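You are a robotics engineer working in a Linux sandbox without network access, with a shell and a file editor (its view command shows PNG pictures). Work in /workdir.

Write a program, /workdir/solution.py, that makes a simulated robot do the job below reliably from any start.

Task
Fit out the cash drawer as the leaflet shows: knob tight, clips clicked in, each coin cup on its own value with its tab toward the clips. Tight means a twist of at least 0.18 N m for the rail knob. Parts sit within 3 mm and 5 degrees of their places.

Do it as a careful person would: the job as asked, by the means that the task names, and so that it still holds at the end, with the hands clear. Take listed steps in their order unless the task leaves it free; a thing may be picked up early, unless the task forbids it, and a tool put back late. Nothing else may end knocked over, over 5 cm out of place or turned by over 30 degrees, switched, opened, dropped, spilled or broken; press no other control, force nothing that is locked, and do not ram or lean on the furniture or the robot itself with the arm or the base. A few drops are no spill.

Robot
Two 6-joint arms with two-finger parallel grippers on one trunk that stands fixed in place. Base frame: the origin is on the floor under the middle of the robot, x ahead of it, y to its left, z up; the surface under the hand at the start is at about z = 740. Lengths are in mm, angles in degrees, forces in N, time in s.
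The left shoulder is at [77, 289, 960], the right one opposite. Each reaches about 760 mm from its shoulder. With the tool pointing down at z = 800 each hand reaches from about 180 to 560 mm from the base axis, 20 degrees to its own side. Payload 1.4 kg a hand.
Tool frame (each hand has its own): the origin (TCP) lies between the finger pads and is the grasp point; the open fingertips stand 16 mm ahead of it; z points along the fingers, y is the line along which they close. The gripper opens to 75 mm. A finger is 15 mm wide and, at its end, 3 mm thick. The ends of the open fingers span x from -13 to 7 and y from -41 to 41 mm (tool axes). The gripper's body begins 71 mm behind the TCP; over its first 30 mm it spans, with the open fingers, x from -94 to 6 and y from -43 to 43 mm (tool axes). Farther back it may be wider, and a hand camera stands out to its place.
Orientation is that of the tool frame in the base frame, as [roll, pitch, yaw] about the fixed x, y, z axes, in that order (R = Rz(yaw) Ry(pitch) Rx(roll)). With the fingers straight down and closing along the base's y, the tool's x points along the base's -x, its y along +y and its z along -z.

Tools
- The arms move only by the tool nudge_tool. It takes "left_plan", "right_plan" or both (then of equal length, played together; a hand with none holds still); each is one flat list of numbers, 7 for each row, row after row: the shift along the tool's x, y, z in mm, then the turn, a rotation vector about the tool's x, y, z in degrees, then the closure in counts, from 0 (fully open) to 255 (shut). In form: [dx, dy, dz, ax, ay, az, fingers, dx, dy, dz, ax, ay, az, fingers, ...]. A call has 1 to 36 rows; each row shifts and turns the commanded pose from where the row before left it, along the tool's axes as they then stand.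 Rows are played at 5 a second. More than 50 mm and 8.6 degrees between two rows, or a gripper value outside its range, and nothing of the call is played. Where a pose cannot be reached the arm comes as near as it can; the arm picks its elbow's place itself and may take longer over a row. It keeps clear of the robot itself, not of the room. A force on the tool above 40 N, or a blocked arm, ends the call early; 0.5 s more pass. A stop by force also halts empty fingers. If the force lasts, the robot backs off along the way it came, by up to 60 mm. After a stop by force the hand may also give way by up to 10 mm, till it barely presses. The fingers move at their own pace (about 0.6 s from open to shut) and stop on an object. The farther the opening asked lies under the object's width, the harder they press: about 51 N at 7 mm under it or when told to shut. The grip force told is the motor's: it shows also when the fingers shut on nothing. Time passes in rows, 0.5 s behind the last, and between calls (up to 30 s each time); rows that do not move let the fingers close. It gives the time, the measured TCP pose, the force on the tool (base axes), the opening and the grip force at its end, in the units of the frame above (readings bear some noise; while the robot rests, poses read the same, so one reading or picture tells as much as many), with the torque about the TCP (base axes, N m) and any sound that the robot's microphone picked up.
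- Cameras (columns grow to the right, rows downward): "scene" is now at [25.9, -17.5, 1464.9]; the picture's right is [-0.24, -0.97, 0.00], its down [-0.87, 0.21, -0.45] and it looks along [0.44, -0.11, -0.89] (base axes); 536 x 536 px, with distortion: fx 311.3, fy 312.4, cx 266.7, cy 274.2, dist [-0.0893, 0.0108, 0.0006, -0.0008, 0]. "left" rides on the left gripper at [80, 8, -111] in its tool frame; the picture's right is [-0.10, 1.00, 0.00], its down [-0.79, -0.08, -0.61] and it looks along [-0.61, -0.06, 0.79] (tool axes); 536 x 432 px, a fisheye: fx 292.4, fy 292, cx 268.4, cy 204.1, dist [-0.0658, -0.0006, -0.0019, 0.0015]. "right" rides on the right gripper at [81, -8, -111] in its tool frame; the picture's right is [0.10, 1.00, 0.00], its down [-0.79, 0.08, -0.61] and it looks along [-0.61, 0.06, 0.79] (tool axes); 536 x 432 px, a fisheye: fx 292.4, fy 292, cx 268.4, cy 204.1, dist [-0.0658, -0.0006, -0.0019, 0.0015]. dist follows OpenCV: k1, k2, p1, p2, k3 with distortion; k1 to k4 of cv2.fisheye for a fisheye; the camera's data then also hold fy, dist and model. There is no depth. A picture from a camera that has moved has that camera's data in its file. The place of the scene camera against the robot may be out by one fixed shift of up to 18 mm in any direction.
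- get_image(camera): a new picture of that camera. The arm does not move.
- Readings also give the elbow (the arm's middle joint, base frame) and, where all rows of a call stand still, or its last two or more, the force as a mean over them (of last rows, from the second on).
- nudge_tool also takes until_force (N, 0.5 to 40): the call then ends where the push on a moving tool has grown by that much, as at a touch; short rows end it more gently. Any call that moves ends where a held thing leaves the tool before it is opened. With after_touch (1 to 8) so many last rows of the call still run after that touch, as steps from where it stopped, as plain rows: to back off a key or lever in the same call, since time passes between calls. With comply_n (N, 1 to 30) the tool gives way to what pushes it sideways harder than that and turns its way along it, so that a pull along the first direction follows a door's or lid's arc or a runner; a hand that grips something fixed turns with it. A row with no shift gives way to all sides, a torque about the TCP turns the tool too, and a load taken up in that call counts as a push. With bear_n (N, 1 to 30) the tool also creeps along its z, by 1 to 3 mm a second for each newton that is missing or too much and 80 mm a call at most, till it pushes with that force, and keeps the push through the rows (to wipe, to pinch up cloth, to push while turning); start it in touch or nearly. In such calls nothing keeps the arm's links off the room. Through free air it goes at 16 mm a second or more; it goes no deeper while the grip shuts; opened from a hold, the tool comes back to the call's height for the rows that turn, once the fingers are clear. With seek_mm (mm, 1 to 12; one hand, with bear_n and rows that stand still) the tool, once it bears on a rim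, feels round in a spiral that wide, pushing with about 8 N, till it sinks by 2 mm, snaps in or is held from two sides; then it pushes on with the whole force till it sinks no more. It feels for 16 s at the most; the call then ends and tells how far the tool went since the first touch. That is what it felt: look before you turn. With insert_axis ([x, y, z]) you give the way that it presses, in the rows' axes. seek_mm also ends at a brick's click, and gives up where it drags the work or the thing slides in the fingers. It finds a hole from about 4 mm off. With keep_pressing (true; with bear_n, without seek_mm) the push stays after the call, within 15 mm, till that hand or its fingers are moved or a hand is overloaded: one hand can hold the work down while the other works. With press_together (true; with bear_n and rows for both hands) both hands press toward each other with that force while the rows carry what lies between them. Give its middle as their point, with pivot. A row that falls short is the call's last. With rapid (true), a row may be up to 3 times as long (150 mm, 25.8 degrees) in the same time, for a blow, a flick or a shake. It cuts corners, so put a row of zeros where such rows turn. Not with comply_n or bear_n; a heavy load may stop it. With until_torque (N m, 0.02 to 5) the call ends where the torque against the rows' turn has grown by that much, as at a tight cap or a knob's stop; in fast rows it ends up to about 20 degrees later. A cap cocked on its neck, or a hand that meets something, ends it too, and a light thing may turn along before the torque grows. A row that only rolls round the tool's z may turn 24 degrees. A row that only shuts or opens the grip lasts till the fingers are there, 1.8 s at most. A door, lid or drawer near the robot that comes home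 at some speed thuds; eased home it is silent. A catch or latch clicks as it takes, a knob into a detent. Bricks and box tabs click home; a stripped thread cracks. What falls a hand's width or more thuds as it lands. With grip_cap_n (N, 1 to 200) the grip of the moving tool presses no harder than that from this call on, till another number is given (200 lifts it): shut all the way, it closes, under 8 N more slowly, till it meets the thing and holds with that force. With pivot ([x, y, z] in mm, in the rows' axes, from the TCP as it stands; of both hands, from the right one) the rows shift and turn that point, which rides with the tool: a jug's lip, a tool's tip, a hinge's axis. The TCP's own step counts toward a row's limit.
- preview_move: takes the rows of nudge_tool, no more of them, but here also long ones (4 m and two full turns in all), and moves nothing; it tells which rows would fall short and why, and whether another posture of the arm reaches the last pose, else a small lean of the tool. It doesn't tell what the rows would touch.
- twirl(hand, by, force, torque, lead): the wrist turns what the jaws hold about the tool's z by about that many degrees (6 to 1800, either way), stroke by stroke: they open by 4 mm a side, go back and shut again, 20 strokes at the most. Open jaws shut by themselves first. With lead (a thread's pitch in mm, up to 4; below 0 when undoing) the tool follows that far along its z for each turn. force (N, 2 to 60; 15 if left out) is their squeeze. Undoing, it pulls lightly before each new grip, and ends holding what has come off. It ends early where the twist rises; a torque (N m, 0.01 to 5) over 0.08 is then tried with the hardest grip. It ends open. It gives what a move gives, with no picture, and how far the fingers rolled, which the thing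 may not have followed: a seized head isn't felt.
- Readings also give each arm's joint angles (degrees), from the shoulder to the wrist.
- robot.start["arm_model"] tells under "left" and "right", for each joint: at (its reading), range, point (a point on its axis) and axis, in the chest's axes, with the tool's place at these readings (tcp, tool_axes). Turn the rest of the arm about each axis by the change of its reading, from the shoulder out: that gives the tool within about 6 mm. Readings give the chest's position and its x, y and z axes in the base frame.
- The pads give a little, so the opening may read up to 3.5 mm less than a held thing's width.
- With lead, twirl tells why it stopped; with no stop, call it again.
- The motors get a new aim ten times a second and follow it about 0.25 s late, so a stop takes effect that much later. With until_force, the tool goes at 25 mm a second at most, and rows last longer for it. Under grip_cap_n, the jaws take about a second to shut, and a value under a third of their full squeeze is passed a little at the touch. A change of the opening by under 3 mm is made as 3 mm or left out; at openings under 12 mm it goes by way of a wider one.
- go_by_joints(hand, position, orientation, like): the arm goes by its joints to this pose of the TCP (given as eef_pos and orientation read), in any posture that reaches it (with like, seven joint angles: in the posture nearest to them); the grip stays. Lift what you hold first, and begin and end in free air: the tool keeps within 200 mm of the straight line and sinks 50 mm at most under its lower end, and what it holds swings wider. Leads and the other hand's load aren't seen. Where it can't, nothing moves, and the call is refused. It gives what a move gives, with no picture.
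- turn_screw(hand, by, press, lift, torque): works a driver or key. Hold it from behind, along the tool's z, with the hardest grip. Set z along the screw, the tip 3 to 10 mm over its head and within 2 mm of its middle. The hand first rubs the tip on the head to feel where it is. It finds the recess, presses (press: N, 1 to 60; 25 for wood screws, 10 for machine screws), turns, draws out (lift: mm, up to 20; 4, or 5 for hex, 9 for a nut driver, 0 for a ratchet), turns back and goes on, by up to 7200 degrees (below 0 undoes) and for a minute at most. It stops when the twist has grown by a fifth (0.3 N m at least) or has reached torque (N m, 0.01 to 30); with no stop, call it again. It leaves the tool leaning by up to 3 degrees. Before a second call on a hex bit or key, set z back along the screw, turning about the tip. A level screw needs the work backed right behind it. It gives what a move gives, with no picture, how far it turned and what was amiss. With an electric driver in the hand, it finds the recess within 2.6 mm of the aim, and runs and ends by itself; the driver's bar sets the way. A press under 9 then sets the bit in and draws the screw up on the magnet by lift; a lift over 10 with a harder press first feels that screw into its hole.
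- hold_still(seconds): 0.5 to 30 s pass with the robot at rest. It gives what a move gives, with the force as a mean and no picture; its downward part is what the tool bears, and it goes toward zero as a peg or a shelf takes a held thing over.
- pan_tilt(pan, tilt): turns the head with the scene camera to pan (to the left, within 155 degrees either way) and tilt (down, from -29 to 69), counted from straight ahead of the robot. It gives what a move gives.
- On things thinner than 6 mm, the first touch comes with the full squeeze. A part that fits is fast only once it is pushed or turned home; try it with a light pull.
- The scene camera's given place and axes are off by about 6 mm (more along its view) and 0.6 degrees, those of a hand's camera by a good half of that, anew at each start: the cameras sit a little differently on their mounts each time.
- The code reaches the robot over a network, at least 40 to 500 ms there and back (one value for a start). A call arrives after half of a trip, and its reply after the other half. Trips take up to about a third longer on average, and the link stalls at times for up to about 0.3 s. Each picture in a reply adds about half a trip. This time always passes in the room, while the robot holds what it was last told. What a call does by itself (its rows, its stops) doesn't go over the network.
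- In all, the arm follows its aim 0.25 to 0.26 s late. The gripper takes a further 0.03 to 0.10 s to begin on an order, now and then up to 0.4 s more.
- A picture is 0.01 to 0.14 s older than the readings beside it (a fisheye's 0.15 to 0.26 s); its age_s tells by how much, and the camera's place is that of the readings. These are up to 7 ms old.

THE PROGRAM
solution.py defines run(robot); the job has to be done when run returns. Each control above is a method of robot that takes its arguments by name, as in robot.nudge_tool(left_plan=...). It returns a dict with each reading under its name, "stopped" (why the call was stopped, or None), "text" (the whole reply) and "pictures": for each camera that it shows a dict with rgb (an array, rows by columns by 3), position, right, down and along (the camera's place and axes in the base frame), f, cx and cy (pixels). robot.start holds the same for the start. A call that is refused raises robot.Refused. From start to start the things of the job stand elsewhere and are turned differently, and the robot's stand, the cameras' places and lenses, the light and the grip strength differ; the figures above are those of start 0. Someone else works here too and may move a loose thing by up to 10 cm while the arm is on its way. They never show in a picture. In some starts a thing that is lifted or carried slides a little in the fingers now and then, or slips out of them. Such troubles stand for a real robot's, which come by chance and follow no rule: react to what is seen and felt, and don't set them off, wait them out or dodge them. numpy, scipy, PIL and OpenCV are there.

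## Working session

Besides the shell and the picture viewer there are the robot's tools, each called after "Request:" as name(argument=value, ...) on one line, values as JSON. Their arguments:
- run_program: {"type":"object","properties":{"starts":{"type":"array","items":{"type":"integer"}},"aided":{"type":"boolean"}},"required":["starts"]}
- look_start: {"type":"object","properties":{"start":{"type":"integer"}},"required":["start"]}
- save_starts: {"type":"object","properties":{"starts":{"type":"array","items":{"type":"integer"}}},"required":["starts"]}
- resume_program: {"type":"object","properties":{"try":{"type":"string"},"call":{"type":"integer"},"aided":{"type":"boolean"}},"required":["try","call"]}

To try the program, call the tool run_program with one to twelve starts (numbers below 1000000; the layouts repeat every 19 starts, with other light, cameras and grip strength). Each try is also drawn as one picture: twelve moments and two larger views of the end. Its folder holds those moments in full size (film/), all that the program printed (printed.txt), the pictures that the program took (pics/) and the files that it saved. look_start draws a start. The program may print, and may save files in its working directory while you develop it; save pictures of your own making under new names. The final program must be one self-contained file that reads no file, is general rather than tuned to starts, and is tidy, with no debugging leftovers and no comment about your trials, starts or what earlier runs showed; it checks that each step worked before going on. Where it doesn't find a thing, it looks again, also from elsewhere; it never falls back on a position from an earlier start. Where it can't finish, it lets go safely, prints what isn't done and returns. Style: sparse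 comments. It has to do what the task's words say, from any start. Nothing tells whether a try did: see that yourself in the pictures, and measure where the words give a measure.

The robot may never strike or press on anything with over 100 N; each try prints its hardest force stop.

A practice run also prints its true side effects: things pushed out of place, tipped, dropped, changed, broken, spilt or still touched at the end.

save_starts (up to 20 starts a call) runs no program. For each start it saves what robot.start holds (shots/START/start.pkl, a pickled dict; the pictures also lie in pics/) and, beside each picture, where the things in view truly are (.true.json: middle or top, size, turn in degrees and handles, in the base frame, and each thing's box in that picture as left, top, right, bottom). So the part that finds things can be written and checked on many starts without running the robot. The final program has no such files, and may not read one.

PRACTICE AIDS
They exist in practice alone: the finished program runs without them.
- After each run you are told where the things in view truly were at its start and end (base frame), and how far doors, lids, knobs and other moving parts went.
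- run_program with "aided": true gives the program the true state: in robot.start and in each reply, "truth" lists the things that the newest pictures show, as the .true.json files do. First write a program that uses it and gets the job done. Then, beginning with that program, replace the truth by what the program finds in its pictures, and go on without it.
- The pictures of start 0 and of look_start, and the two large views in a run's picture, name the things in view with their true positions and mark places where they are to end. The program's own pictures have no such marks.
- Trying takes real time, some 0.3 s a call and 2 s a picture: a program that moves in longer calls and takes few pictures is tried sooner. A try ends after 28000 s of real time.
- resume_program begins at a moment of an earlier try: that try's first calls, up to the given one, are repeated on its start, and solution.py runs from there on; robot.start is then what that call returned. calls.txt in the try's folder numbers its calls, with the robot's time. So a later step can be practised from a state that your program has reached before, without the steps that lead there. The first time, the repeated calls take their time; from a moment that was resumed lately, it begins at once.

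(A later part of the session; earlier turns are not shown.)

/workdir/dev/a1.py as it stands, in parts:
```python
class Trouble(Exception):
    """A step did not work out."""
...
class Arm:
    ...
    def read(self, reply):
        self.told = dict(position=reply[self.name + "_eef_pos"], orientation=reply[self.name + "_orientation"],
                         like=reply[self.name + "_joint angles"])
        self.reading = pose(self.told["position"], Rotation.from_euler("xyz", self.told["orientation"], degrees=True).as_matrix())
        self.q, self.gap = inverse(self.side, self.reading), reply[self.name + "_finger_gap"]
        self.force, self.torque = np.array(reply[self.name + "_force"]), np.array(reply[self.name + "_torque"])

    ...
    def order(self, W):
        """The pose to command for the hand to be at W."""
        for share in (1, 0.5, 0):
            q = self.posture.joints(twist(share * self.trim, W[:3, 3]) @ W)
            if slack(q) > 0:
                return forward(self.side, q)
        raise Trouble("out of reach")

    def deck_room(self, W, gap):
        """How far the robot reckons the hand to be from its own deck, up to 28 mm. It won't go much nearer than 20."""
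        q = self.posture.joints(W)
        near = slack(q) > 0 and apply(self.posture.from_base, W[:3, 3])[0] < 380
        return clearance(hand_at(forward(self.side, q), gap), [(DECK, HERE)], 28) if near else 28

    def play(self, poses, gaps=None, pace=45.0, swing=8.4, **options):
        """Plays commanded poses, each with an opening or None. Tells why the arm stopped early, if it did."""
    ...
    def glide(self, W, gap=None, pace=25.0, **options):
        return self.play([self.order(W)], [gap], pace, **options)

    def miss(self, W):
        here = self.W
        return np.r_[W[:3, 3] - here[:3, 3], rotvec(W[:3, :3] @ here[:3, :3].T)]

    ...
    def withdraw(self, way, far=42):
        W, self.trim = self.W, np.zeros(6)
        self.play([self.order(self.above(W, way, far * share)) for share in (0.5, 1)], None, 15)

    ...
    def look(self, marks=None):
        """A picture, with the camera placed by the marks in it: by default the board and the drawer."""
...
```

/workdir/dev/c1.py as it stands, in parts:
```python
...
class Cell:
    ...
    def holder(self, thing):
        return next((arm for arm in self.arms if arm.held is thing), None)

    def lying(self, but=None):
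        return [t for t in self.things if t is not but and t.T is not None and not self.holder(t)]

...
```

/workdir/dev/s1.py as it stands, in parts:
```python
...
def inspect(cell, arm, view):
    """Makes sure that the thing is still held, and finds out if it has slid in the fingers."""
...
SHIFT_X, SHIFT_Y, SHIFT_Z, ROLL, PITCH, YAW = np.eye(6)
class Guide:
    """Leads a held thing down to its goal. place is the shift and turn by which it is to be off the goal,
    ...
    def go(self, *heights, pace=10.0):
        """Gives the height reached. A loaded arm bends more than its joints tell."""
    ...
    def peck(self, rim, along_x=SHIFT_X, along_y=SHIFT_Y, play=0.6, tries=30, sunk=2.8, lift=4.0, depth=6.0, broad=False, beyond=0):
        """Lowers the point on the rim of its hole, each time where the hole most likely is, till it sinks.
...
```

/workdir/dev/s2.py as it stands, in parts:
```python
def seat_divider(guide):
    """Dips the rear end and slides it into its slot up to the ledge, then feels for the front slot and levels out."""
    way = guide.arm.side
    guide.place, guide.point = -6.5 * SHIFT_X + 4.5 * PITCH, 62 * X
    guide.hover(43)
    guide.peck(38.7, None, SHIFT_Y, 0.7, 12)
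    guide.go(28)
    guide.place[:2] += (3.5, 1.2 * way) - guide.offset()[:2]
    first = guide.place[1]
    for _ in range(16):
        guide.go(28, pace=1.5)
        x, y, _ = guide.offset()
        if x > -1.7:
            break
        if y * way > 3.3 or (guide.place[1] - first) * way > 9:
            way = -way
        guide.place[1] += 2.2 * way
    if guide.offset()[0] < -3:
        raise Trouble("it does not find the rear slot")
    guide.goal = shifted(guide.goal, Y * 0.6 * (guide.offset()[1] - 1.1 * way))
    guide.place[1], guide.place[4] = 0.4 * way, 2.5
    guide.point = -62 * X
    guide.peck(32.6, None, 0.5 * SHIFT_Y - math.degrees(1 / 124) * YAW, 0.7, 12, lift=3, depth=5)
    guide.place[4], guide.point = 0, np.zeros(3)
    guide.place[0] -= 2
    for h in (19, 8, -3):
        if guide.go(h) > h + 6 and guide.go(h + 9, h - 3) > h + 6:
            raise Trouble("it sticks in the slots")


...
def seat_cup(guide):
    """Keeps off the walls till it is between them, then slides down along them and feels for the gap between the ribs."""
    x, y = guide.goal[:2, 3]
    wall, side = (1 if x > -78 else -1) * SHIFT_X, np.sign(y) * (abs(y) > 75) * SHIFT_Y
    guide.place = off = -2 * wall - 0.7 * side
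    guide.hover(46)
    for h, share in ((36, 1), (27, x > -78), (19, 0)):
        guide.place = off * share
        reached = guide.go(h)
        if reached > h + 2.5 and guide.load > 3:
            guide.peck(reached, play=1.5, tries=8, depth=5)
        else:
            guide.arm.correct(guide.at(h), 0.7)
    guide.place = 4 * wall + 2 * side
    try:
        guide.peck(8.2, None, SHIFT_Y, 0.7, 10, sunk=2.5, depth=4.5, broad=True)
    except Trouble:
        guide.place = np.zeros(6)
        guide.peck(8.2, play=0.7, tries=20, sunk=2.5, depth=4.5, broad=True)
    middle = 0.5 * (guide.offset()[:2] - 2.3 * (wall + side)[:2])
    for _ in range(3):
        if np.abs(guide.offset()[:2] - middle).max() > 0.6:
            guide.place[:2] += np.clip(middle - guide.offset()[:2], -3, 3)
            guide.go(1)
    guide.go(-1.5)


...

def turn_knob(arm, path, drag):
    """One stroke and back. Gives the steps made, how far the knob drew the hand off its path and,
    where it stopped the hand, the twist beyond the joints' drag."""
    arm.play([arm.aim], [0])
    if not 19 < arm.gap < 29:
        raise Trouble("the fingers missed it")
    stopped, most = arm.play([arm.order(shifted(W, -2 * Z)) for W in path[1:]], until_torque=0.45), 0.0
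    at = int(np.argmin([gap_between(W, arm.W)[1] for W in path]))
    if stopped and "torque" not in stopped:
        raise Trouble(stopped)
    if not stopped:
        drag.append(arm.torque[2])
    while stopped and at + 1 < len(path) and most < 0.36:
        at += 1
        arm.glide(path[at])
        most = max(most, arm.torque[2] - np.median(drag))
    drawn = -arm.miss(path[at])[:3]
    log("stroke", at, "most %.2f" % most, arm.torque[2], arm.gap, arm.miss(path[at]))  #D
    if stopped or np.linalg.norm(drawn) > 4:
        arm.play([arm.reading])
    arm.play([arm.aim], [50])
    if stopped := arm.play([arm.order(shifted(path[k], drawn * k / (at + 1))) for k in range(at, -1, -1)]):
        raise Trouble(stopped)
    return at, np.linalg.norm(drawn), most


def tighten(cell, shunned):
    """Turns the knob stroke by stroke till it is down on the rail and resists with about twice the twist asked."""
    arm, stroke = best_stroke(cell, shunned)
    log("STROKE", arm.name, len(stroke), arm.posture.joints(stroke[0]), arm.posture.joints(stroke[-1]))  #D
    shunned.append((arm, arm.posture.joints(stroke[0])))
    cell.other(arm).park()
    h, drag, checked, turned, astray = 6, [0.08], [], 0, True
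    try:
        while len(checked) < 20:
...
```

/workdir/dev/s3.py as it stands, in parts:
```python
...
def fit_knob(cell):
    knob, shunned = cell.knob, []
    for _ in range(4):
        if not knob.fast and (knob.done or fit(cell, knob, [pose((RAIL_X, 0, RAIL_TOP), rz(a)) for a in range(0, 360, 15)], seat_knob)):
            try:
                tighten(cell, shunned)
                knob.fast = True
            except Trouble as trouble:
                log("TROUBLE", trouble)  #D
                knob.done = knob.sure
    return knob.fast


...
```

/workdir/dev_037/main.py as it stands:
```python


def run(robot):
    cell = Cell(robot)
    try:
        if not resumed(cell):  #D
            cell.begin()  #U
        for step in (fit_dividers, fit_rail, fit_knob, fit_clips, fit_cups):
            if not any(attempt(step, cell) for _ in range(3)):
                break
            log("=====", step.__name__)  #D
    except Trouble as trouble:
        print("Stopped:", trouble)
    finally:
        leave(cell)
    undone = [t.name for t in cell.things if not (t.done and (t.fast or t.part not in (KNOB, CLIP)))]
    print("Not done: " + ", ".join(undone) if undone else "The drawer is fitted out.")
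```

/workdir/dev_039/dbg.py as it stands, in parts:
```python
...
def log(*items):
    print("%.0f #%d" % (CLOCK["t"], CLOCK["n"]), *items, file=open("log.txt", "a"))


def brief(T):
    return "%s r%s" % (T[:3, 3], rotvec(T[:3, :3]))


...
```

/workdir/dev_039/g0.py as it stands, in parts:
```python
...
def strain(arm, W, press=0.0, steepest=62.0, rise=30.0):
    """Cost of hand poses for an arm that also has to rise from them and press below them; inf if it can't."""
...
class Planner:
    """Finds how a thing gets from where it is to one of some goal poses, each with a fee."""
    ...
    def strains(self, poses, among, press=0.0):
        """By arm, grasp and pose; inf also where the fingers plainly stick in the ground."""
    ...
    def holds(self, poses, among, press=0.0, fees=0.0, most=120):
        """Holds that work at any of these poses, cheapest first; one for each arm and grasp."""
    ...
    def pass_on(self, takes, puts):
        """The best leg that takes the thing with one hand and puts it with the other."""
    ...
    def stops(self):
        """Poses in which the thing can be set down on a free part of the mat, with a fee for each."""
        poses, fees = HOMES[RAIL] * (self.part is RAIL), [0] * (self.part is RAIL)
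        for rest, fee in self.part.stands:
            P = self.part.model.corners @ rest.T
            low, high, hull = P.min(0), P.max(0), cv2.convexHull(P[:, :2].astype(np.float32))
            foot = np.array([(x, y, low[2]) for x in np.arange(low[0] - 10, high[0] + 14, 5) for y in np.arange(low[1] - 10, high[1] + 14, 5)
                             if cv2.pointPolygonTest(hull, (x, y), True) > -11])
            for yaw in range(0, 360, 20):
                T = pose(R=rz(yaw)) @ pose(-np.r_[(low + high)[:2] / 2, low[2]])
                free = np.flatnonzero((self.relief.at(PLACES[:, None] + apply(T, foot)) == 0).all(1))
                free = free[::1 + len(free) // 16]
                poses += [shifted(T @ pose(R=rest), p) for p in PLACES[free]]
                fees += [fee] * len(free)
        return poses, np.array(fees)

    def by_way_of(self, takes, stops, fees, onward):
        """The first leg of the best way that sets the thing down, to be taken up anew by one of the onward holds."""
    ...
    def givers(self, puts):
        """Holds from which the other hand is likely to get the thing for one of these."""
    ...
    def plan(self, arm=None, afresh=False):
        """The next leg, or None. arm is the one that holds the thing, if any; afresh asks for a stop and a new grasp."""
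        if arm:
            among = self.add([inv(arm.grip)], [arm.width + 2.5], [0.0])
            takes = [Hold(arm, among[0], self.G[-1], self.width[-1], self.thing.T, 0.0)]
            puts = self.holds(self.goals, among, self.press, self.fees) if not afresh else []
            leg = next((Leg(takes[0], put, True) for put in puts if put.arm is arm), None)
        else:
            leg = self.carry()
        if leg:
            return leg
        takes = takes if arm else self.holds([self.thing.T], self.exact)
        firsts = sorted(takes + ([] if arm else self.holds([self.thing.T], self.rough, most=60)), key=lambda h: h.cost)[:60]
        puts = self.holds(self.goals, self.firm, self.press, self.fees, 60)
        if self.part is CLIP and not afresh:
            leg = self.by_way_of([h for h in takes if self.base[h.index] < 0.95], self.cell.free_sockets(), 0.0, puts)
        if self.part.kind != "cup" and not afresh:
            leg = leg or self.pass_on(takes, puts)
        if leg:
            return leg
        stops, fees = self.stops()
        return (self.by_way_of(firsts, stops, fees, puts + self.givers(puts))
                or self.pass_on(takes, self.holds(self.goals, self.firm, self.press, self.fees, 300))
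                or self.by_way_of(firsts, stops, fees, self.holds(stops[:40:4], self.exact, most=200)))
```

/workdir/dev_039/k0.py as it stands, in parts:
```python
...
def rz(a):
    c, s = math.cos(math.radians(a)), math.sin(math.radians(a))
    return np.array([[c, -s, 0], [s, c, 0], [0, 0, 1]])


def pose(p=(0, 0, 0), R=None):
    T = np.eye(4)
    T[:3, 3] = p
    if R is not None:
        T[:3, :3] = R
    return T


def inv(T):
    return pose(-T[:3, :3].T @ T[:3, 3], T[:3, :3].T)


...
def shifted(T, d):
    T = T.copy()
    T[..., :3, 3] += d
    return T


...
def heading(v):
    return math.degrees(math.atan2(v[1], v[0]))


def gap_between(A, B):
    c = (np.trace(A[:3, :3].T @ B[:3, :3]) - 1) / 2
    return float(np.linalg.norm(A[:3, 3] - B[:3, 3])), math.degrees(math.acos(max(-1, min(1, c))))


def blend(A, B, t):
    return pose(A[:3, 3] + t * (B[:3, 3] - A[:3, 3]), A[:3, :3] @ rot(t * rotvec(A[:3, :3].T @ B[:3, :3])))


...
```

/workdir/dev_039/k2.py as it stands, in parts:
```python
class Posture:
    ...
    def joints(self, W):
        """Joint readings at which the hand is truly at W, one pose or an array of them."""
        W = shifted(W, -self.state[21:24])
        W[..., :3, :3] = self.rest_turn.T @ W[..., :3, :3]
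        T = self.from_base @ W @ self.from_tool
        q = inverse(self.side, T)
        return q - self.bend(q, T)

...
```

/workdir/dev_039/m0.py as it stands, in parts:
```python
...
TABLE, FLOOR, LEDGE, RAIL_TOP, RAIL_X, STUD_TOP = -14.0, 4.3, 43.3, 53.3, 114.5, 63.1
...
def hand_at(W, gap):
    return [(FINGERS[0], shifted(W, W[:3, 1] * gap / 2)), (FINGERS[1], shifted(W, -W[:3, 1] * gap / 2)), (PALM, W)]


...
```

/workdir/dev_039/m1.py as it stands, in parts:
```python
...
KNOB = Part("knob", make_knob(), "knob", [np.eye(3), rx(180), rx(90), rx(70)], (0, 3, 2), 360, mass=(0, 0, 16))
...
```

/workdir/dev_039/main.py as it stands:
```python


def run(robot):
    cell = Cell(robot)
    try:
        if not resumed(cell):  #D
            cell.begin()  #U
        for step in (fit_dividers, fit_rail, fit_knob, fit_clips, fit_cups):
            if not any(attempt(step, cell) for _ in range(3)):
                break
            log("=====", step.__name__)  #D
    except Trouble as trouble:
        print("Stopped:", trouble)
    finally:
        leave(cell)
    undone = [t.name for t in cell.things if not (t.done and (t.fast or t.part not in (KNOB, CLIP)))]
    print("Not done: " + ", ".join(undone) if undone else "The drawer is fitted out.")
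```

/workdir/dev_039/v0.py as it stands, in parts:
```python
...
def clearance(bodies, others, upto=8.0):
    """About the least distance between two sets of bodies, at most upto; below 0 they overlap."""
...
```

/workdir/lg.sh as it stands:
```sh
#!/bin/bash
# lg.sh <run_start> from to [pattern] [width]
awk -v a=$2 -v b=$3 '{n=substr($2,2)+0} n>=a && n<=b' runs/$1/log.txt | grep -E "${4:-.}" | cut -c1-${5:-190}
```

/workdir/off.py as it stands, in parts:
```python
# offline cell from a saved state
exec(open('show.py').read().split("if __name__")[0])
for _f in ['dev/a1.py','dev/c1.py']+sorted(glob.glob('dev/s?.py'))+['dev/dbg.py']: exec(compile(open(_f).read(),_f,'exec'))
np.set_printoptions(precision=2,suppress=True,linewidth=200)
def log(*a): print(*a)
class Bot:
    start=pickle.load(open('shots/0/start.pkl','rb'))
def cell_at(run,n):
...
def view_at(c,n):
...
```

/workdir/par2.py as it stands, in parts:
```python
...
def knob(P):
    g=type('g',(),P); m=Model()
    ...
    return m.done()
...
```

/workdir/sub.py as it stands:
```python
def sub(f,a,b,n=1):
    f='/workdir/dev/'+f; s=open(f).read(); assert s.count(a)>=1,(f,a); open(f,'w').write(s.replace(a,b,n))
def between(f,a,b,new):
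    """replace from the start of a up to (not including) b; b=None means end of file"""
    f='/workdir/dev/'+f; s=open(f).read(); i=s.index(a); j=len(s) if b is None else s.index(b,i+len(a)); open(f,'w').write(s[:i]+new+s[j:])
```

```bash
cd /workdir && cat > t31.py <<'E'
exec(open('/workdir/off.py').read())
c=cell_at('041_start29',162); k=c.knob; print(brief(k.T),k.centre)
goals=[pose((RAIL_X, 0, RAIL_TOP), rz(a)) for a in range(0, 360, 15)]
P=Planner(c,k,goals)
for name,among in (('exact',P.exact),('rough',P.rough)):
    W=k.T@P.G[among]
    s=np.array([strain(a,W,0,rise=6) for a in c.arms]); s2=P.strains([k.T],among)
    tilt=np.degrees(np.arccos(-W[:,2,2]))
    print(name,len(among),'reachable',np.isfinite(s).sum(1),'not stuck',np.isfinite(s2).sum((1,2)),'min tilt',[tilt[np.isfinite(x)].min() if np.isfinite(x).any() else None for x in s])
    ok=np.flatnonzero(np.isfinite(s2).any((0,2)))
    cl=[(clearance(hand_at(W[i],P.width[among[i]]),P.others,5),clearance(hand_at(W[i],P.width[among[i]]),[c.fixed[2]],25),tilt[i]) for i in ok[:400]]
    print(sorted(cl)[::-1][:6])
    print(len(P.holds([k.T],among)))
print([ (t.name,t.centre) for t in c.lying() if np.linalg.norm(t.centre-k.centre)<150])
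E
python t31.py; cat tp5.py
```

```text
[187.73 -73.2   -1.15] r[87.62 31.79 45.08] [197.45 -81.69  -1.15]
exact 2976 reachable [ 52 110] not stuck [26 13] min tilt [np.float64(31.18668761422935), np.float64(23.98696126876121)]
[(0.08801841735839844, 18.648250579833984, np.float64(31.18668761422935)), (-0.736332893371582, 10.334397315979004, np.float64(38.98696031681323)), (-0.951258659362793, 3.3233706951141357, np.float64(39.59078992838337)), (-1.1081695556640625, 6.629518985748291, np.float64(45.68886148892821)), (-1.2664947509765625, 10.917885780334473, np.float64(46.48696004769849)), (-1.6535654067993164, 19.154747009277344, np.float64(38.397148245079066))]
0
rough 31680 reachable [1864 1676] not stuck [1213 1061] min tilt [np.float64(21.99999999999998), np.float64(21.999999999999996)]
[(4.611570358276367, 12.449726104736328, np.float64(40.00000000000001)), (3.3727827072143555, 12.875221252441406, np.float64(34.00000000000001)), (3.3148460388183594, 9.218084335327148, np.float64(34.00000000000001)), (3.2400455474853516, 5.398180961608887, np.float64(21.999999999999996)), (2.915523052215576, 2.915523052215576, np.float64(46.0)), (2.8582286834716797, 3.8644542694091797, np.float64(40.00000000000001))]
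74
[('rail', array([114.5,   0. ,  48.3])), ('knob', array([197.45, -81.69,  -1.15])), ('green cup', array([ 155.03, -215.08,   25.45]))]
__name__='x'
exec(open('tp2.py').read())
def show(leg):
    if not leg: return 'NONE !!!!!!'
    s=desc(leg.take)+(' ROUGH' if leg.take.rough else '')+' -> '+desc(leg.put)
    return s+(' PASS' if leg.meeting is not None else '')+(' goal' if leg.final else ' STOP %s up%s'%(leg.put.T[:3,3].round(0),leg.put.T[2,:3].round(1)))
kind,seed,N=sys.argv[1],int(sys.argv[2]),int(sys.argv[3]); rng=np.random.default_rng(seed); res=[]
for it in range(N):
    k=rng.integers(19); c=survey(k); jobs=goals_of(c)
    if k==4 and c.cups['red'].T is not None: c.cups['red'].T=c.cups['red'].T@pose((0,0,30),rx(180)); c.cups['red'].T[2,3]=0
    j={'divider':rng.integers(3),'rail':3,'knob':4,'clip':5+rng.integers(4),'cup':9+rng.integers(8)}[kind]
    for n,(t,goals,_) in enumerate(jobs[:j]):
        t.T=goals[n-5 if t.part is CLIP else 0]; t.done=True
    t,goals,_=jobs[j]
    if t.part is CLIP: goals=goals[j-5:]
    a,b=t.centre,goals[0][:3,3]; relief=Relief([x for x in c.standing(t) if x[0].radius<200 or x[0] in (BOARD,DRAWER)])
    for _ in range(50):
        p=a+(b-a)*rng.uniform(0,1)+rng.normal(0,25,3); p[2]=150
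        R=rz(rng.uniform(0,360))@t.part.rests[rng.integers(t.part.kind in ('cup','divider'),len(t.part.rests))]
        T=pose(p-R@t.part.model.middle,R); P=apply(T,t.part.model.points); T[2,3]-=(P[:,2]-relief.at(P)).min()
        T=relief.settle(t.part,T,apply(T,t.part.mass)+Z*300)
        if clearance([(t.part.model,shifted(T,Z*1.5))],c.standing(t),1)>-0.5: break
    t.T=T; t.sure=True; lines=[]; head='%d L%d %s at %s up%s'%(it,k,t.name,t.centre.round(0),T[2,:3].round(1)); ok=False
    for n in range(5):
        t0=time.time(); leg=Planner(c,t,goals).plan(); lines.append('     %.0fs '%(time.time()-t0)+show(leg))
        if not leg: break
        t.T=leg.put.T
        if leg.final: ok=True; break
    res.append(n+1 if ok else 0)
    if not ok or os.environ.get('ALL'): print(head); print('\n'.join(lines))
print(kind,res)
```

```bash
cd /workdir && cat > ed.py <<'E'
from sub import *
sub('g0.py','''        for rest, fee in self.part.stands:
            P =''','''        spin = rz(heading(self.thing.T[2, 1::-1]) if self.part is KNOB else 0)
        for rest, fee in [(rest @ spin, fee) for rest, fee in self.part.stands]:
            P =''')
E
python ed.py && cat >> t31.py <<'E'
import time
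for i in range(4):
    t=time.time(); leg=Planner(c,k,goals).plan(); print(leg,time.time()-t)
    if not leg or leg.final: break
    k.T=leg.put.T
E
python t31.py | tail -4 | cut -c1-260; (python tp5.py knob 1 25 > o1.txt 2>&1 &  python tp5.py knob 2 25 > o2.txt 2>&1; wait); cat o1.txt o2.txt | cut -c1-200
```

```text
[(4.611570358276367, 12.449726104736328, np.float64(40.00000000000001)), (3.3727827072143555, 12.875221252441406, np.float64(34.00000000000001)), (3.3148460388183594, 9.218084335327148, np.float64(34.00000000000001)), (3.2400455474853516, 5.398180961608887, np
74
[('rail', array([114.5,   0. ,  48.3])), ('knob', array([197.45, -81.69,  -1.15])), ('green cup', array([ 155.03, -215.08,   25.45]))]
None 6.881859540939331
10 L16 knob at [69. 21. 17.] up[-0.2  1.  -0. ]
     7s NONE !!!!!!
18 L13 knob at [82. 27. 17.] up[-0.2  1.   0. ]
     6s NONE !!!!!!
knob [1, 1, 1, 1, 1, 1, 2, 1, 1, 1, 0, 1, 1, 1, 1, 1, 1, 1, 0, 1, 1, 1, 1, 1, 1]
5 L11 knob at [149.  16.  13.] up[ 0.  0. -1.]
     4s NONE !!!!!!
14 L1 knob at [86. 12. 59.] up[ 0.5  0.2 -0.8]
     7s NONE !!!!!!
16 L15 knob at [71. 39. 17.] up[0.2 1.  0. ]
     8s NONE !!!!!!
19 L1 knob at [66. 75. 57.] up[ 0.6  0.8 -0.1]
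     6s NONE !!!!!!
knob [1, 1, 1, 1, 1, 0, 1, 1, 1, 1, 2, 1, 1, 1, 0, 1, 0, 1, 1, 0, 1, 1, 1, 1, 1]
```

```bash
cd /workdir && cat > t32.py <<'E'
exec(open('/workdir/off.py').read())
c=cell_at('041_start29',162); k=c.knob
goals=[pose((RAIL_X, 0, RAIL_TOP), rz(a)) for a in range(0, 360, 15)]
P=Planner(c,k,goals)
takes=P.holds([k.T],P.rough,most=60); stops,fees=P.stops()
print(k.T[2,:3],len(stops),set(tuple(np.round(T[2,:3],2)) for T in stops))
for h in takes[:5]: print(h)
arms=[P.arms.index(h.arm) for h in takes]
costs=P.strains(stops,np.array([h.index for h in takes]),3)[arms,np.arange(len(takes))]
print(np.isfinite(costs).sum(1))
puts=P.holds(P.goals,P.firm,P.press,P.fees,60); print(len(puts),puts[0])
c2=P.strains(stops,np.array([h.index for h in puts]),3)[[P.arms.index(h.arm) for h in puts],np.arange(len(puts))]
print(np.isfinite(c2).any(0).sum(), np.isfinite(costs).any(0).sum(), (np.isfinite(c2).any(0)&np.isfinite(costs).any(0)).sum())
E
python t32.py | cut -c1-250
```

```text
[ 0.16  0.99 -0.  ] 830 {(np.float64(0.0), np.float64(0.0), np.float64(-1.0)), (np.float64(0.16), np.float64(0.99), np.float64(0.0)), (np.float64(0.0), np.float64(0.0), np.float64(1.0))}
<left c4.21 tilt40 tip[ 0.01 -3.1  21.57] y[ 0.83 -0.35 -0.44] gap45>
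<left c4.31 tilt40 tip[-0.    0.   19.05] y[ 0.83 -0.35 -0.44] gap45>
<left c4.53 tilt40 tip[ 1.7  -1.54 23.49] y[ 0.83 -0.35 -0.44] gap45>
<left c4.67 tilt40 tip[ 0.64 -3.2  21.36] y[ 0.89 -0.14 -0.44] gap45>
<left c4.71 tilt40 tip[ 1.69  1.57 20.97] y[ 0.83 -0.35 -0.44] gap45>
[105 103 105 102 106 104 103 101 104 102  46 104 104 104 104  49  48 111 111  48 102  47 112  47  46  45  47 108  47  52  43 113 110  53  44  46  52 112 110  46  48 109 109  48  48  51 109  48 112
 109 113  99  49  49 108 109  53  47  50  55]
60 <left c0.21 tilt22 tip[-1.15  1.99 13.96] y[-0.87 -0.5   0.  ] gap42>
190 224 5
```

```bash
cd /workdir && cat > ed.py <<'E'
from sub import *
sub('g0.py','''        return (self.by_way_of(firsts''','''        alike = [T for T in stops if T[2, :3] @ self.thing.T[2, :3] > 0.8]
        return (self.by_way_of(firsts''')
sub('g0.py','''self.holds(stops[:40:4], self.exact, most=200)))''','''self.holds(stops[:40:4], self.exact, most=200))
                or self.by_way_of(firsts, alike, 0.0, self.holds(alike[::1 + len(alike) // 12], self.exact, most=200)))''')
E
python ed.py && python t31.py | tail -3 | cut -c1-260; (python tp5.py knob 1 25 > o1.txt 2>&1 &  python tp5.py knob 2 25 > o2.txt 2>&1; wait); cat o1.txt o2.txt | cut -c1-200
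```

```text
[('rail', array([114.5,   0. ,  48.3])), ('knob', array([197.45, -81.69,  -1.15])), ('green cup', array([ 155.03, -215.08,   25.45]))]
<left c4.21 tilt40 tip[ 0.01 -3.1  21.57] y[ 0.83 -0.35 -0.44] gap45> -> <left c1.11 tilt40 tip[ 0.01 -3.1  21.57] y[ 0.83 -0.35 -0.44] gap45> ROUGH STOP[ -3.7  354.24  12.95] r[79.61 56.8  68.54] 10.90385365486145
<left c2.18 tilt38 tip[ 0.   -2.78  6.63] y[ 1. -0.  0.] gap32> -> <right c0.65 tilt38 tip[ 3.65 -0.   14.74] y[0. 1. 0.] gap42> PASS goal[114.5   0.   53.3] r[ 0.  0. 30.] 4.135342836380005
knob [1, 1, 1, 1, 1, 1, 2, 1, 1, 1, 2, 1, 1, 1, 1, 1, 1, 1, 3, 1, 1, 1, 1, 1, 1]
5 L11 knob at [149.  16.  13.] up[ 0.  0. -1.]
     7s NONE !!!!!!
14 L1 knob at [86. 12. 59.] up[ 0.5  0.2 -0.8]
     12s r c0.8 t29 at[-0.  0. 22.] s0 g42 e110/107 -> r c0.3 t7 at[-0.  0. 22.] s0 g42 e120/118 STOP [ -27. -226.   26.] up[ 0.  0. -1.]
     12s r c0.5 t0 at[-0.  0. 22.] s0 g42 e128/126 -> r c0.2 t0 at[ 0.  0. 22.] s0 g42 e129/127 STOP [ -27. -208.   26.] up[ 0.  0. -1.]
     13s r c0.5 t0 at[ 0. -0. 22.] s-0 g42 e129/127 -> r c0.2 t0 at[-0. -0. 22.] s-0 g42 e105/103 STOP [ -27. -388.   26.] up[ 0.  0. -1.]
     12s r c0.5 t0 at[-0. -0. 22.] s-0 g42 e105/103 -> r c0.2 t0 at[-0. -0. 22.] s-0 g42 e105/103 STOP [ -27. -388.   26.] up[ 0.  0. -1.]
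     12s r c0.5 t0 at[-0. -0. 22.] s-0 g42 e105/103 -> r c0.2 t0 at[-0. -0. 22.] s-0 g42 e105/103 STOP [ -27. -388.   26.] up[ 0.  0. -1.]
19 L1 knob at [66. 75. 57.] up[ 0.6  0.8 -0.1]
     10s r c0.2 t9 at[-3. -5. 20.] s0 g42 e85/82 -> r c0.1 t6 at[-3. -5. 20.] s-0 g42 e128/126 STOP [ -38. -220.   13.] up[0.6 0.8 0. ]
     9s r c0.1 t6 at[-3. -5. 20.] s-0 g42 e128/126 -> r c0.1 t6 at[-3. -5. 20.] s-0 g42 e128/126 STOP [ -38. -220.   13.] up[0.6 0.8 0. ]
     9s r c0.1 t6 at[-3. -5. 20.] s-0 g42 e128/126 -> r c0.1 t6 at[-3. -5. 20.] s-0 g42 e128/126 STOP [ -38. -220.   13.] up[0.6 0.8 0. ]
     9s r c0.1 t6 at[-3. -5. 20.] s-0 g42 e128/126 -> r c0.1 t6 at[-3. -5. 20.] s-0 g42 e128/126 STOP [ -38. -220.   13.] up[0.6 0.8 0. ]
     9s r c0.1 t6 at[-3. -5. 20.] s-0 g42 e128/126 -> r c0.1 t6 at[-3. -5. 20.] s-0 g42 e128/126 STOP [ -38. -220.   13.] up[0.6 0.8 0. ]
knob [1, 1, 1, 1, 1, 0, 1, 1, 1, 1, 2, 1, 1, 1, 0, 1, 2, 1, 1, 0, 1, 1, 1, 1, 1]
```

```bash
cd /workdir && cat > ed.py <<'E'
from sub import *
sub('g0.py','''        alike = [T for T in stops if T[2, :3] @ self.thing.T[2, :3] > 0.8]
        return (self.by_way_of(firsts, stops, fees, puts + self.givers(puts))
                or self.pass_on(takes, self.holds(self.goals, self.firm, self.press, self.fees, 300))
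''','''        if leg := self.by_way_of(firsts, stops, fees, puts + self.givers(puts)):
            return leg
        takes += [] if arm else self.holds([self.thing.T], self.exact[self.base[self.exact] > 0.65])
        alike = [T for T in stops if T[2, :3] @ self.thing.T[2, :3] > 0.8]
        return (self.pass_on(takes, self.holds(self.goals, self.firm, self.press, self.fees, 300))
''')
between('s2.py','def turn_knob(','def tighten(','''def keep_on_stud(cell, arm):
    """A knob that has not caught the thread yet can ride up onto the stud. It is then seated anew before the fingers open."""
    inspect(cell, arm, arm.look(cell.fixed[1:2]))
    log("riding?", cell.knob.T[:3, 3])  #D
    if cell.knob.T[2, 3] > RAIL_TOP + 9.2:
        Guide(cell, arm, pose((RAIL_X, 0, RAIL_TOP), rz(heading(cell.knob.T[:3, 0])))).peck(10.7, play=1.0, sunk=2.0)
    cell.knob.T, arm.held, arm.trim = pose((RAIL_X, 0, RAIL_TOP + 6.7)), None, np.zeros(6)


def turn_knob(cell, arm, path, drag, loose):
    """One stroke and back. Gives the steps made, how far the knob drew the hand off its path and,
    where it stopped the hand, the twist beyond the joints' drag."""
    arm.play([arm.aim], [0])
    if not 19 < arm.gap < 29:
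        raise Trouble("the fingers missed it")
    grip, onward = inv(arm.W) @ cell.knob.T, [shifted(W, -Z * (3.5 if loose else 2)) for W in path]
    stopped, most = arm.play(arm.paced(onward[:1] + onward, 1.7 if loose else 3.5), until_torque=0.45), 0.0
    at = int(np.argmin([gap_between(W, arm.W)[1] for W in path]))
    if stopped and "torque" not in stopped:
        raise Trouble(stopped)
    if not stopped:
        drag.append(arm.torque[2])
    while stopped and at + 1 < len(path) and most < 0.36:
        at += 1
        arm.glide(path[at])
        most = max(most, arm.torque[2] - np.median(drag))
    log("stroke", at, "most %.2f" % most, arm.torque[2], arm.gap, arm.miss(path[at]))  #D
    if loose:
        arm.held, arm.grip, arm.width = cell.knob, grip, arm.gap
        keep_on_stud(cell, arm)
    drawn = -arm.miss(path[at])[:3]
    if stopped or np.linalg.norm(drawn) > 4:
        arm.play([arm.reading])
    arm.play([arm.aim], [50])
    if stopped := arm.play(arm.paced([shifted(path[k], drawn * k / (at + 1)) for k in range(at, -1, -1)], 5)):
        raise Trouble(stopped)
    return at, np.linalg.norm(drawn), most


''')
sub('s2.py','turn_knob(arm, path, drag)\n','turn_knob(cell, arm, path, drag, h > 5.2)\n')
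sub('s2.py','''        arm.play([arm.aim], [50])
        arm.withdraw(Z, 35)''','''        if not arm.held:
            arm.play([arm.aim], [50])
            arm.withdraw(Z, 35)''')
sub('s3.py','knob.done = knob.sure\n','knob.done = knob.sure and not cell.holder(knob)\n')
sub('a1.py','''    def deck_room(''','''    def paced(self, path, step):
        """Poses to command along a path, so close that no joint but the last turns by more than step in a row."""
        counts = np.abs(np.diff(self.posture.joints(np.array(path))[:, :5], axis=0)).max(1) // step + 1
        return [self.order(blend(A, B, (i + 1) / n)) for A, B, n in zip(path, path[1:], counts) for i in range(int(n))]

    def deck_room(''')
E
python ed.py && (python tp5.py knob 2 25 > o1.txt 2>&1 &  python tp5.py knob 3 25 > o2.txt 2>&1; wait); cat o1.txt o2.txt | cut -c1-200
```

```text
5 L11 knob at [149.  16.  13.] up[ 0.  0. -1.]
     7s NONE !!!!!!
knob [1, 1, 1, 1, 1, 0, 1, 1, 1, 1, 2, 1, 1, 1, 1, 1, 2, 1, 1, 1, 1, 1, 1, 1, 1]
knob [1, 1, 1, 1, 1, 1, 1, 1, 1, 2, 1, 2, 1, 1, 1, 1, 1, 1, 1, 1, 1, 1, 1, 1, 1]
```

```bash
cd /workdir && cat > ed.py <<'E'
from sub import *
sub('s2.py','''    if stopped := arm.play(arm.paced([shifted(path[k], drawn * k / (at + 1)) for k in range(at, -1, -1)], 5)):
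''','''    back = [shifted(path[k], drawn * k / (at + 1)) for k in range(at, -1, -1)]
    if stopped := arm.play(arm.paced(back + path[:1], 5)):
''')
E
python ed.py; ./lg.sh 041_start53 498 510 "PLAN|TROUBLE|look|take|approach|closed|go " 230; ./lg.sh 041_start48 564 574 "PLAN|TROUBLE|look|take|approach|closed|go " 230;  ./lg.sh 041_start40 105 116 "PLAN|TROUBLE|look|take|approach|closed|go " 230
```

```text
863 #498 approach 13 [ 0.1  0.6 -1.3  0.1 -0.1  0.4] [-0.5  0.2  2.3]
864 #499 approach 0 [ 0.2 -0.  -0.6  0.   0.5  0.1] [-0.2 -0.7  2.2]
865 #500 closed 3.1 3.5
871 #502 look right [-82.3  99.2 118.4] fix [ 0.3 -0.3 -0.5 -0.   0.   0. ] sup 0.83 260 True
871 #502 TROUBLE orange cup out of reach
871 #502 PLAN orange cup <right c0.00 tilt8 tip[21.2 -6.2 34.5] y[-1. -0.  0.] gap22> -> <right c6.13 tilt7 tip[21.2 -6.2 34.5] y[-1. -0.  0.] gap22> goal[-103.4  112.5    4.3] r[0. 0. 0.]
873 #504 look right [-81.7  98.7 117.9] fix [ 0.6 -0.4  0.2 -0.   0.  -0. ] sup 0.85 259 True
873 #504 TROUBLE orange cup out of reach
873 #504 PLAN orange cup <right c0.00 tilt7 tip[21.1 -6.4 34.4] y[-1. -0.  0.] gap22> -> <right c0.02 tilt7 tip[21.1 -6.4 34.4] y[-1. -0.  0.] gap22> STOP[  81. -370.    0.] r[  -0.   -0. -100.]
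879 #506 look right [  68.  -390.7   80.4] fix [ 0.2 -0.2 -0.  -0.  -0.  -0. ] sup 0.78 11 False
881 #507 go 21.0 [0. 0. 0. 0.] is [-1.2 -0.  23.3] F [-5.1  1.1  0.1] M [0.3 0.  0.6] gap 3.1
881 #508 look right [  67.4 -389.6   73.3] fix [ 0.   0.   0.1  0.  -0.  -0. ] sup 0.89 16 False
883 #509 go 14.0 [0. 0. 0. 0.] is [-0.   0.4 15.3] F [-0.9  0.   1.7] M [0.7 0.1 0.4] gap 3.1
884 #510 go -2.5 [0. 0. 0. 0.] is [-0.2  0.4  0.1] F [-5.8  0.5  7.4] M [-0.3 -2.   0.6] gap 3.1
913 #565 look right [ 122.3 -367.1   97.4] fix [-0.5  0.4 -0.4  0.2 -0.2 -0.1] sup 0.77 227 True
913 #565 take 0.921837423305864 0.6913061070810932 2
914 #566 approach 13 [-0.3  0.2 -1.3  0.2  0.3 -0.2] [0.8 0.2 1.5]
915 #567 approach 0 [-0.3  0.5  0.7  0.1  0.2 -0.1] [-5.6  1.7  1.5]
917 #568 closed 30.9 31.6
923 #570 look right [-89.1 109.7 115.3] fix [ 0.2 -0.4  0.4 -0.   0.  -0.1] sup 0.77 254 True
923 #570 TROUBLE orange cup out of reach
923 #570 PLAN orange cup <right c0.00 tilt30 tip[27.  -0.1 38.8] y[ 0.  1. -0.] gap49> -> <right c0.40 tilt30 tip[27.  -0.1 38.8] y[ 0.  1. -0.] gap49> STOP[ -99. -226.    0.] r[ 0.  0. 40.]
929 #572 look right [ -82.3 -215.9   80. ] fix [ 0.1 -0.1  0.2 -0.  -0.  -0. ] sup 0.80 189 True
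930 #573 go 21.0 [0. 0. 0. 0.] is [ 1.3 -2.6 19.2] F [ 0.4 -0.4  2.5] M [-0.7  0.7 -0.2] gap 30.9
930 #574 look right [ -83.5 -215.6   72.1] fix [-0.3  0.4  0.1 -0.  -0.   0.1] sup 0.81 182 True
211 #105 look left [34.3 74.  73.9] fix [-0.9 -1.9  0.4 -0.  -0.  -0.1] sup 0.75 739 True
211 #105 PLAN rail <left c3.11 tilt46 tip[-12.9   0.3   2.9] y[0.  1.  0.2] gap45> -> <left c2.38 tilt46 tip[-12.9   0.3   2.9] y[0.  1.  0.2] gap45> goal[114.5   0.   47.6] r[  0.   0. -90.]
219 #108 look left [-24.1 391.4  63.6] fix [-1.   0.8 -0.   0.1  0.1 -0.2] sup 0.72 277 True
219 #108 take 0.509655481083287 0.801427439581093 2
222 #109 approach 13 [-0.3  0.3  0.2 -0.1 -0.1 -0.2] [-1.5 -1.7  2.1]
222 #110 approach 0 [ 0.7  1.3  0.5  0.1 -0.   0.1] [-0.1 -0.9  3.4]
224 #111 closed 27.8 28.95
228 #113 look left [109.6  28.1  92.9] fix [-0.1  0.4 -0.6 -0.1  0.2 -0.2] sup 0.63 261 True
228 #113 TROUBLE rail out of reach
228 #113 PLAN rail <left c0.00 tilt45 tip[-13.    0.   -0.2] y[-0.  1.  0.] gap46> -> <right c3.97 tilt60 tip[13.5  0.   4.2] y[ 0. -1.  0.] gap44> PASS goal[114.5   0.   47.6] r[  0.   0. -90.]
238 #116 look right [-142.6  -67.1  178.9] fix [ 0.5  0.5 -0.1  0.1  0.   0.1] sup 0.79 390 True
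```

```bash
cd /workdir && ./lg.sh 041_start43 48 80 "TROUBLE|side|go " 150 | cut -c1-150; ./lg.sh 041_start52 246 275 "PLAN|TROUBLE|held|SLID|closed|STOP" 250
```

```text
144 #51 side <0.83 sup0.84 n100 col0.69 bl0.16 sh0.87 [ 30.9 -73.1  63.3] r[ 0.9  5.1 -0.2]> change [-0.3  0.3 -1. ] [0.2 0.3 0.1]
146 #52 go 50.0 [-6.5  0.   4.5  0. ] is [-7.4  1.4 48.1] F [ 7.8 -9.4 -0.2] M [0.9 0.3 0.5] gap 3.0
147 #54 go 43.0 [-6.5  0.   4.5  0. ] is [-7.   0.4 41.6] F [ 7.4 -6.9 -0.6] M [0.6 0.4 0.3] gap 3.0
148 #55 go 32.7 [-6.5  0.   4.5  0. ] is [-5.5 -0.5 36.5] F [-0.7  0.3  2.2] M [0.7 0.4 0.2] gap 3.0
149 #56 go 31.7 [-6.5  0.   4.5  0. ] is [-5.3 -0.8 35.1] F [ 0.7 -1.4  4.1] M [ 0.  -1.5  0.3] gap 3.0
150 #57 go 28.0 [-6.5  0.   4.5  0. ] is [-5.  -0.5 34.2] F [ 2.2 -5.1  7.5] M [ 0.8 -4.   0.6] gap 3.0
152 #58 go 28.0 [2.  1.7 4.5 0. ] is [-4.1  1.3 33.2] F [-14.    6.4   9.5] M [ 0.3 -5.1  1.1] gap 3.0
153 #59 go 28.0 [2.  3.9 4.5 0. ] is [-3.9  1.5 33.3] F [-3.7 -5.4 12.3] M [ 1.  -5.6  0.7] gap 3.0
154 #60 go 28.0 [2.  6.1 4.5 0. ] is [-3.6  1.6 33.7] F [-3.9 -4.9 11.2] M [ 1.1 -5.1  1.1] gap 3.0
155 #61 go 28.0 [2.  8.3 4.5 0. ] is [-3.8  1.9 33.2] F [-3.9 -6.3 10.9] M [ 0.4 -5.4  0.5] gap 3.0
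156 #62 go 28.0 [ 2.  10.5  4.5  0. ] is [-3.5  2.  33.3] F [-4.4 -6.3 11.3] M [ 0.8 -5.3  0. ] gap 3.0
157 #63 go 28.0 [ 2.  12.7  4.5  0. ] is [-3.4  2.1 33.3] F [-4.1 -5.7 10.9] M [ 0.3 -5.2  0. ] gap 3.0
158 #64 go 28.0 [ 2.  10.5  4.5  0. ] is [-3.7  1.9 33.3] F [-11.3   3.4   9. ] M [-0.2 -4.2 -0.2] gap 3.0
159 #65 go 28.0 [2.  8.3 4.5 0. ] is [-4.1  1.4 33. ] F [-14.1   6.6   9.9] M [-0.9 -4.5  0.1] gap 3.0
160 #66 go 28.0 [2.  6.1 4.5 0. ] is [-4.3  1.3 33.2] F [-12.    6.    8.7] M [-0.7 -3.9  0.1] gap 3.0
161 #67 go 28.0 [2.  3.9 4.5 0. ] is [-4.2  0.9 33.1] F [-12.3   5.7   8.6] M [-0.9 -4.3 -0.1] gap 3.0
162 #68 go 28.0 [2.  1.7 4.5 0. ] is [-4.3  0.7 33. ] F [-13.7   7.8   9.7] M [-0.2 -4.7  0.1] gap 3.0
163 #69 go 28.0 [ 2.  -0.5  4.5  0. ] is [-4.3  0.3 33.1] F [-11.9   6.4  10. ] M [ 0.6 -4.2  0.4] gap 3.0
164 #70 go 28.0 [ 2.  -2.7  4.5  0. ] is [-4.1  0.2 33.1] F [-12.7   6.8  10.2] M [-0.1 -4.2  0.5] gap 3.0
165 #71 go 28.0 [ 2.  -4.9  4.5  0. ] is [-4.  -0.  33.1] F [-11.9   6.4   9.7] M [ 0.8 -4.7  0.9] gap 3.0
166 #72 go 28.0 [ 2.  -7.1  4.5  0. ] is [-4.3 -0.7 33.2] F [-13.4   7.5   8.8] M [ 0.  -3.8  1. ] gap 3.0
167 #73 go 28.0 [ 2.  -9.3  4.5  0. ] is [-4.2 -1.2 33.3] F [-1.1 -4.1 12.4] M [ 1.6 -4.6  1.9] gap 3.0
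167 #73 TROUBLE divider it does not find the rear slot
169 #77 side <0.81 sup0.82 n100 col0.68 bl0.16 sh0.86 [ 32.  -70.8  63.6] r[1.3 4.5 0.4]> change [0.2 0.3 0. ] [ 0.2 -0.1  0.1]
170 #78 go 50.0 [-6.5  0.   4.5  0. ] is [-7.3  2.  49.4] F [ 5.4 -5.2  0. ] M [0.7 0.1 0.5] gap 3.0
171 #80 go 43.0 [-6.5  0.   4.5  0. ] is [-6.   0.4 44.4] F [ 1.  -0.8  2.3] M [0.8 0.2 0.1] gap 3.0
457 #248 PLAN clip <left c3.82 tilt22 tip[-78.3   0.  -40. ] y[0.  0.3 1. ] gap32> -> <left c1.25 tilt44 tip[-78.3   0.  -40. ] y[0.  0.3 1. ] gap32> ROUGH STOP[ 45.4 383.8  10. ] r[-90.7  -0.   -0. ]
473 #254 closed 8.6 15.87157355889385
477 #256 held <0.13 sup0.24 n159 col0.35 bl0.39 sh0.96 [ 44.5 386.3  38.6] r[-90.5  -0.6   0.4]> change [0. 0. 0.] [0. 0. 0.]
477 #256 SLID <0.43 sup0.47 n154 col0.49 bl0.40 sh0.97 [ 45.2 389.9  45.1] r[-91.1  -6.3  -1.3]> change [ 1.2 -8.2  3.3] [-0.7 -2.4 -5.4]
477 #256 SLID <0.53 sup0.52 n149 col0.58 bl0.37 sh0.95 [ 48.5 385.3  46. ] r[-99.4  -8.1  -8.3]> change [ 4.4 -9.  -1.4] [ -9.2   1.  -10.6]
477 #256 TROUBLE clip it has slid in the fingers
477 #256 PLAN clip None
490 #262 PLAN clip <left c1.24 tilt1 tip[-78.3   6.  -40. ] y[-0.9  0.   0.5] gap26> -> <right c0.68 tilt22 tip[2.3 0.  3.5] y[0. 1. 0.] gap33> PASS goal[ 114.5 -112.5   53.3] r[0. 0. 0.]
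502 #267 closed 8.6 9.9
503 #268 STOP left stopped in row 5 (left hand): the held thing left the tool; the commanded pose is now the measured one
503 #268 TROUBLE clip it slipped out
507 #270 PLAN clip <left c1.46 tilt14 tip[-77.5   5.8 -38.7] y[-0.9  0.   0.5] gap26> -> <right c0.76 tilt15 tip[1.6 0.  3.2] y[0. 1. 0.] gap33> PASS goal[ 114.5 -112.5   53.3] r[0. 0. 0.]
518 #275 closed 8.8 9.9
```

```bash
cd /workdir && cat > ed.py <<'E'
from sub import *
sub('s2.py','-6.5 * SHIFT_X + 4.5 * PITCH','-7.3 * SHIFT_X + 4.5 * PITCH')
sub('s2.py','''    guide.go(28)
    guide.place[:2] +=''','''    for _ in range(3):
        if guide.go(28) < 33:
            break
        guide.go(43)
        guide.place[0] -= 1.5
    guide.place[:2] +=''')
E
python ed.py && ./mk.sh main.py
```

```text
(no output)
```

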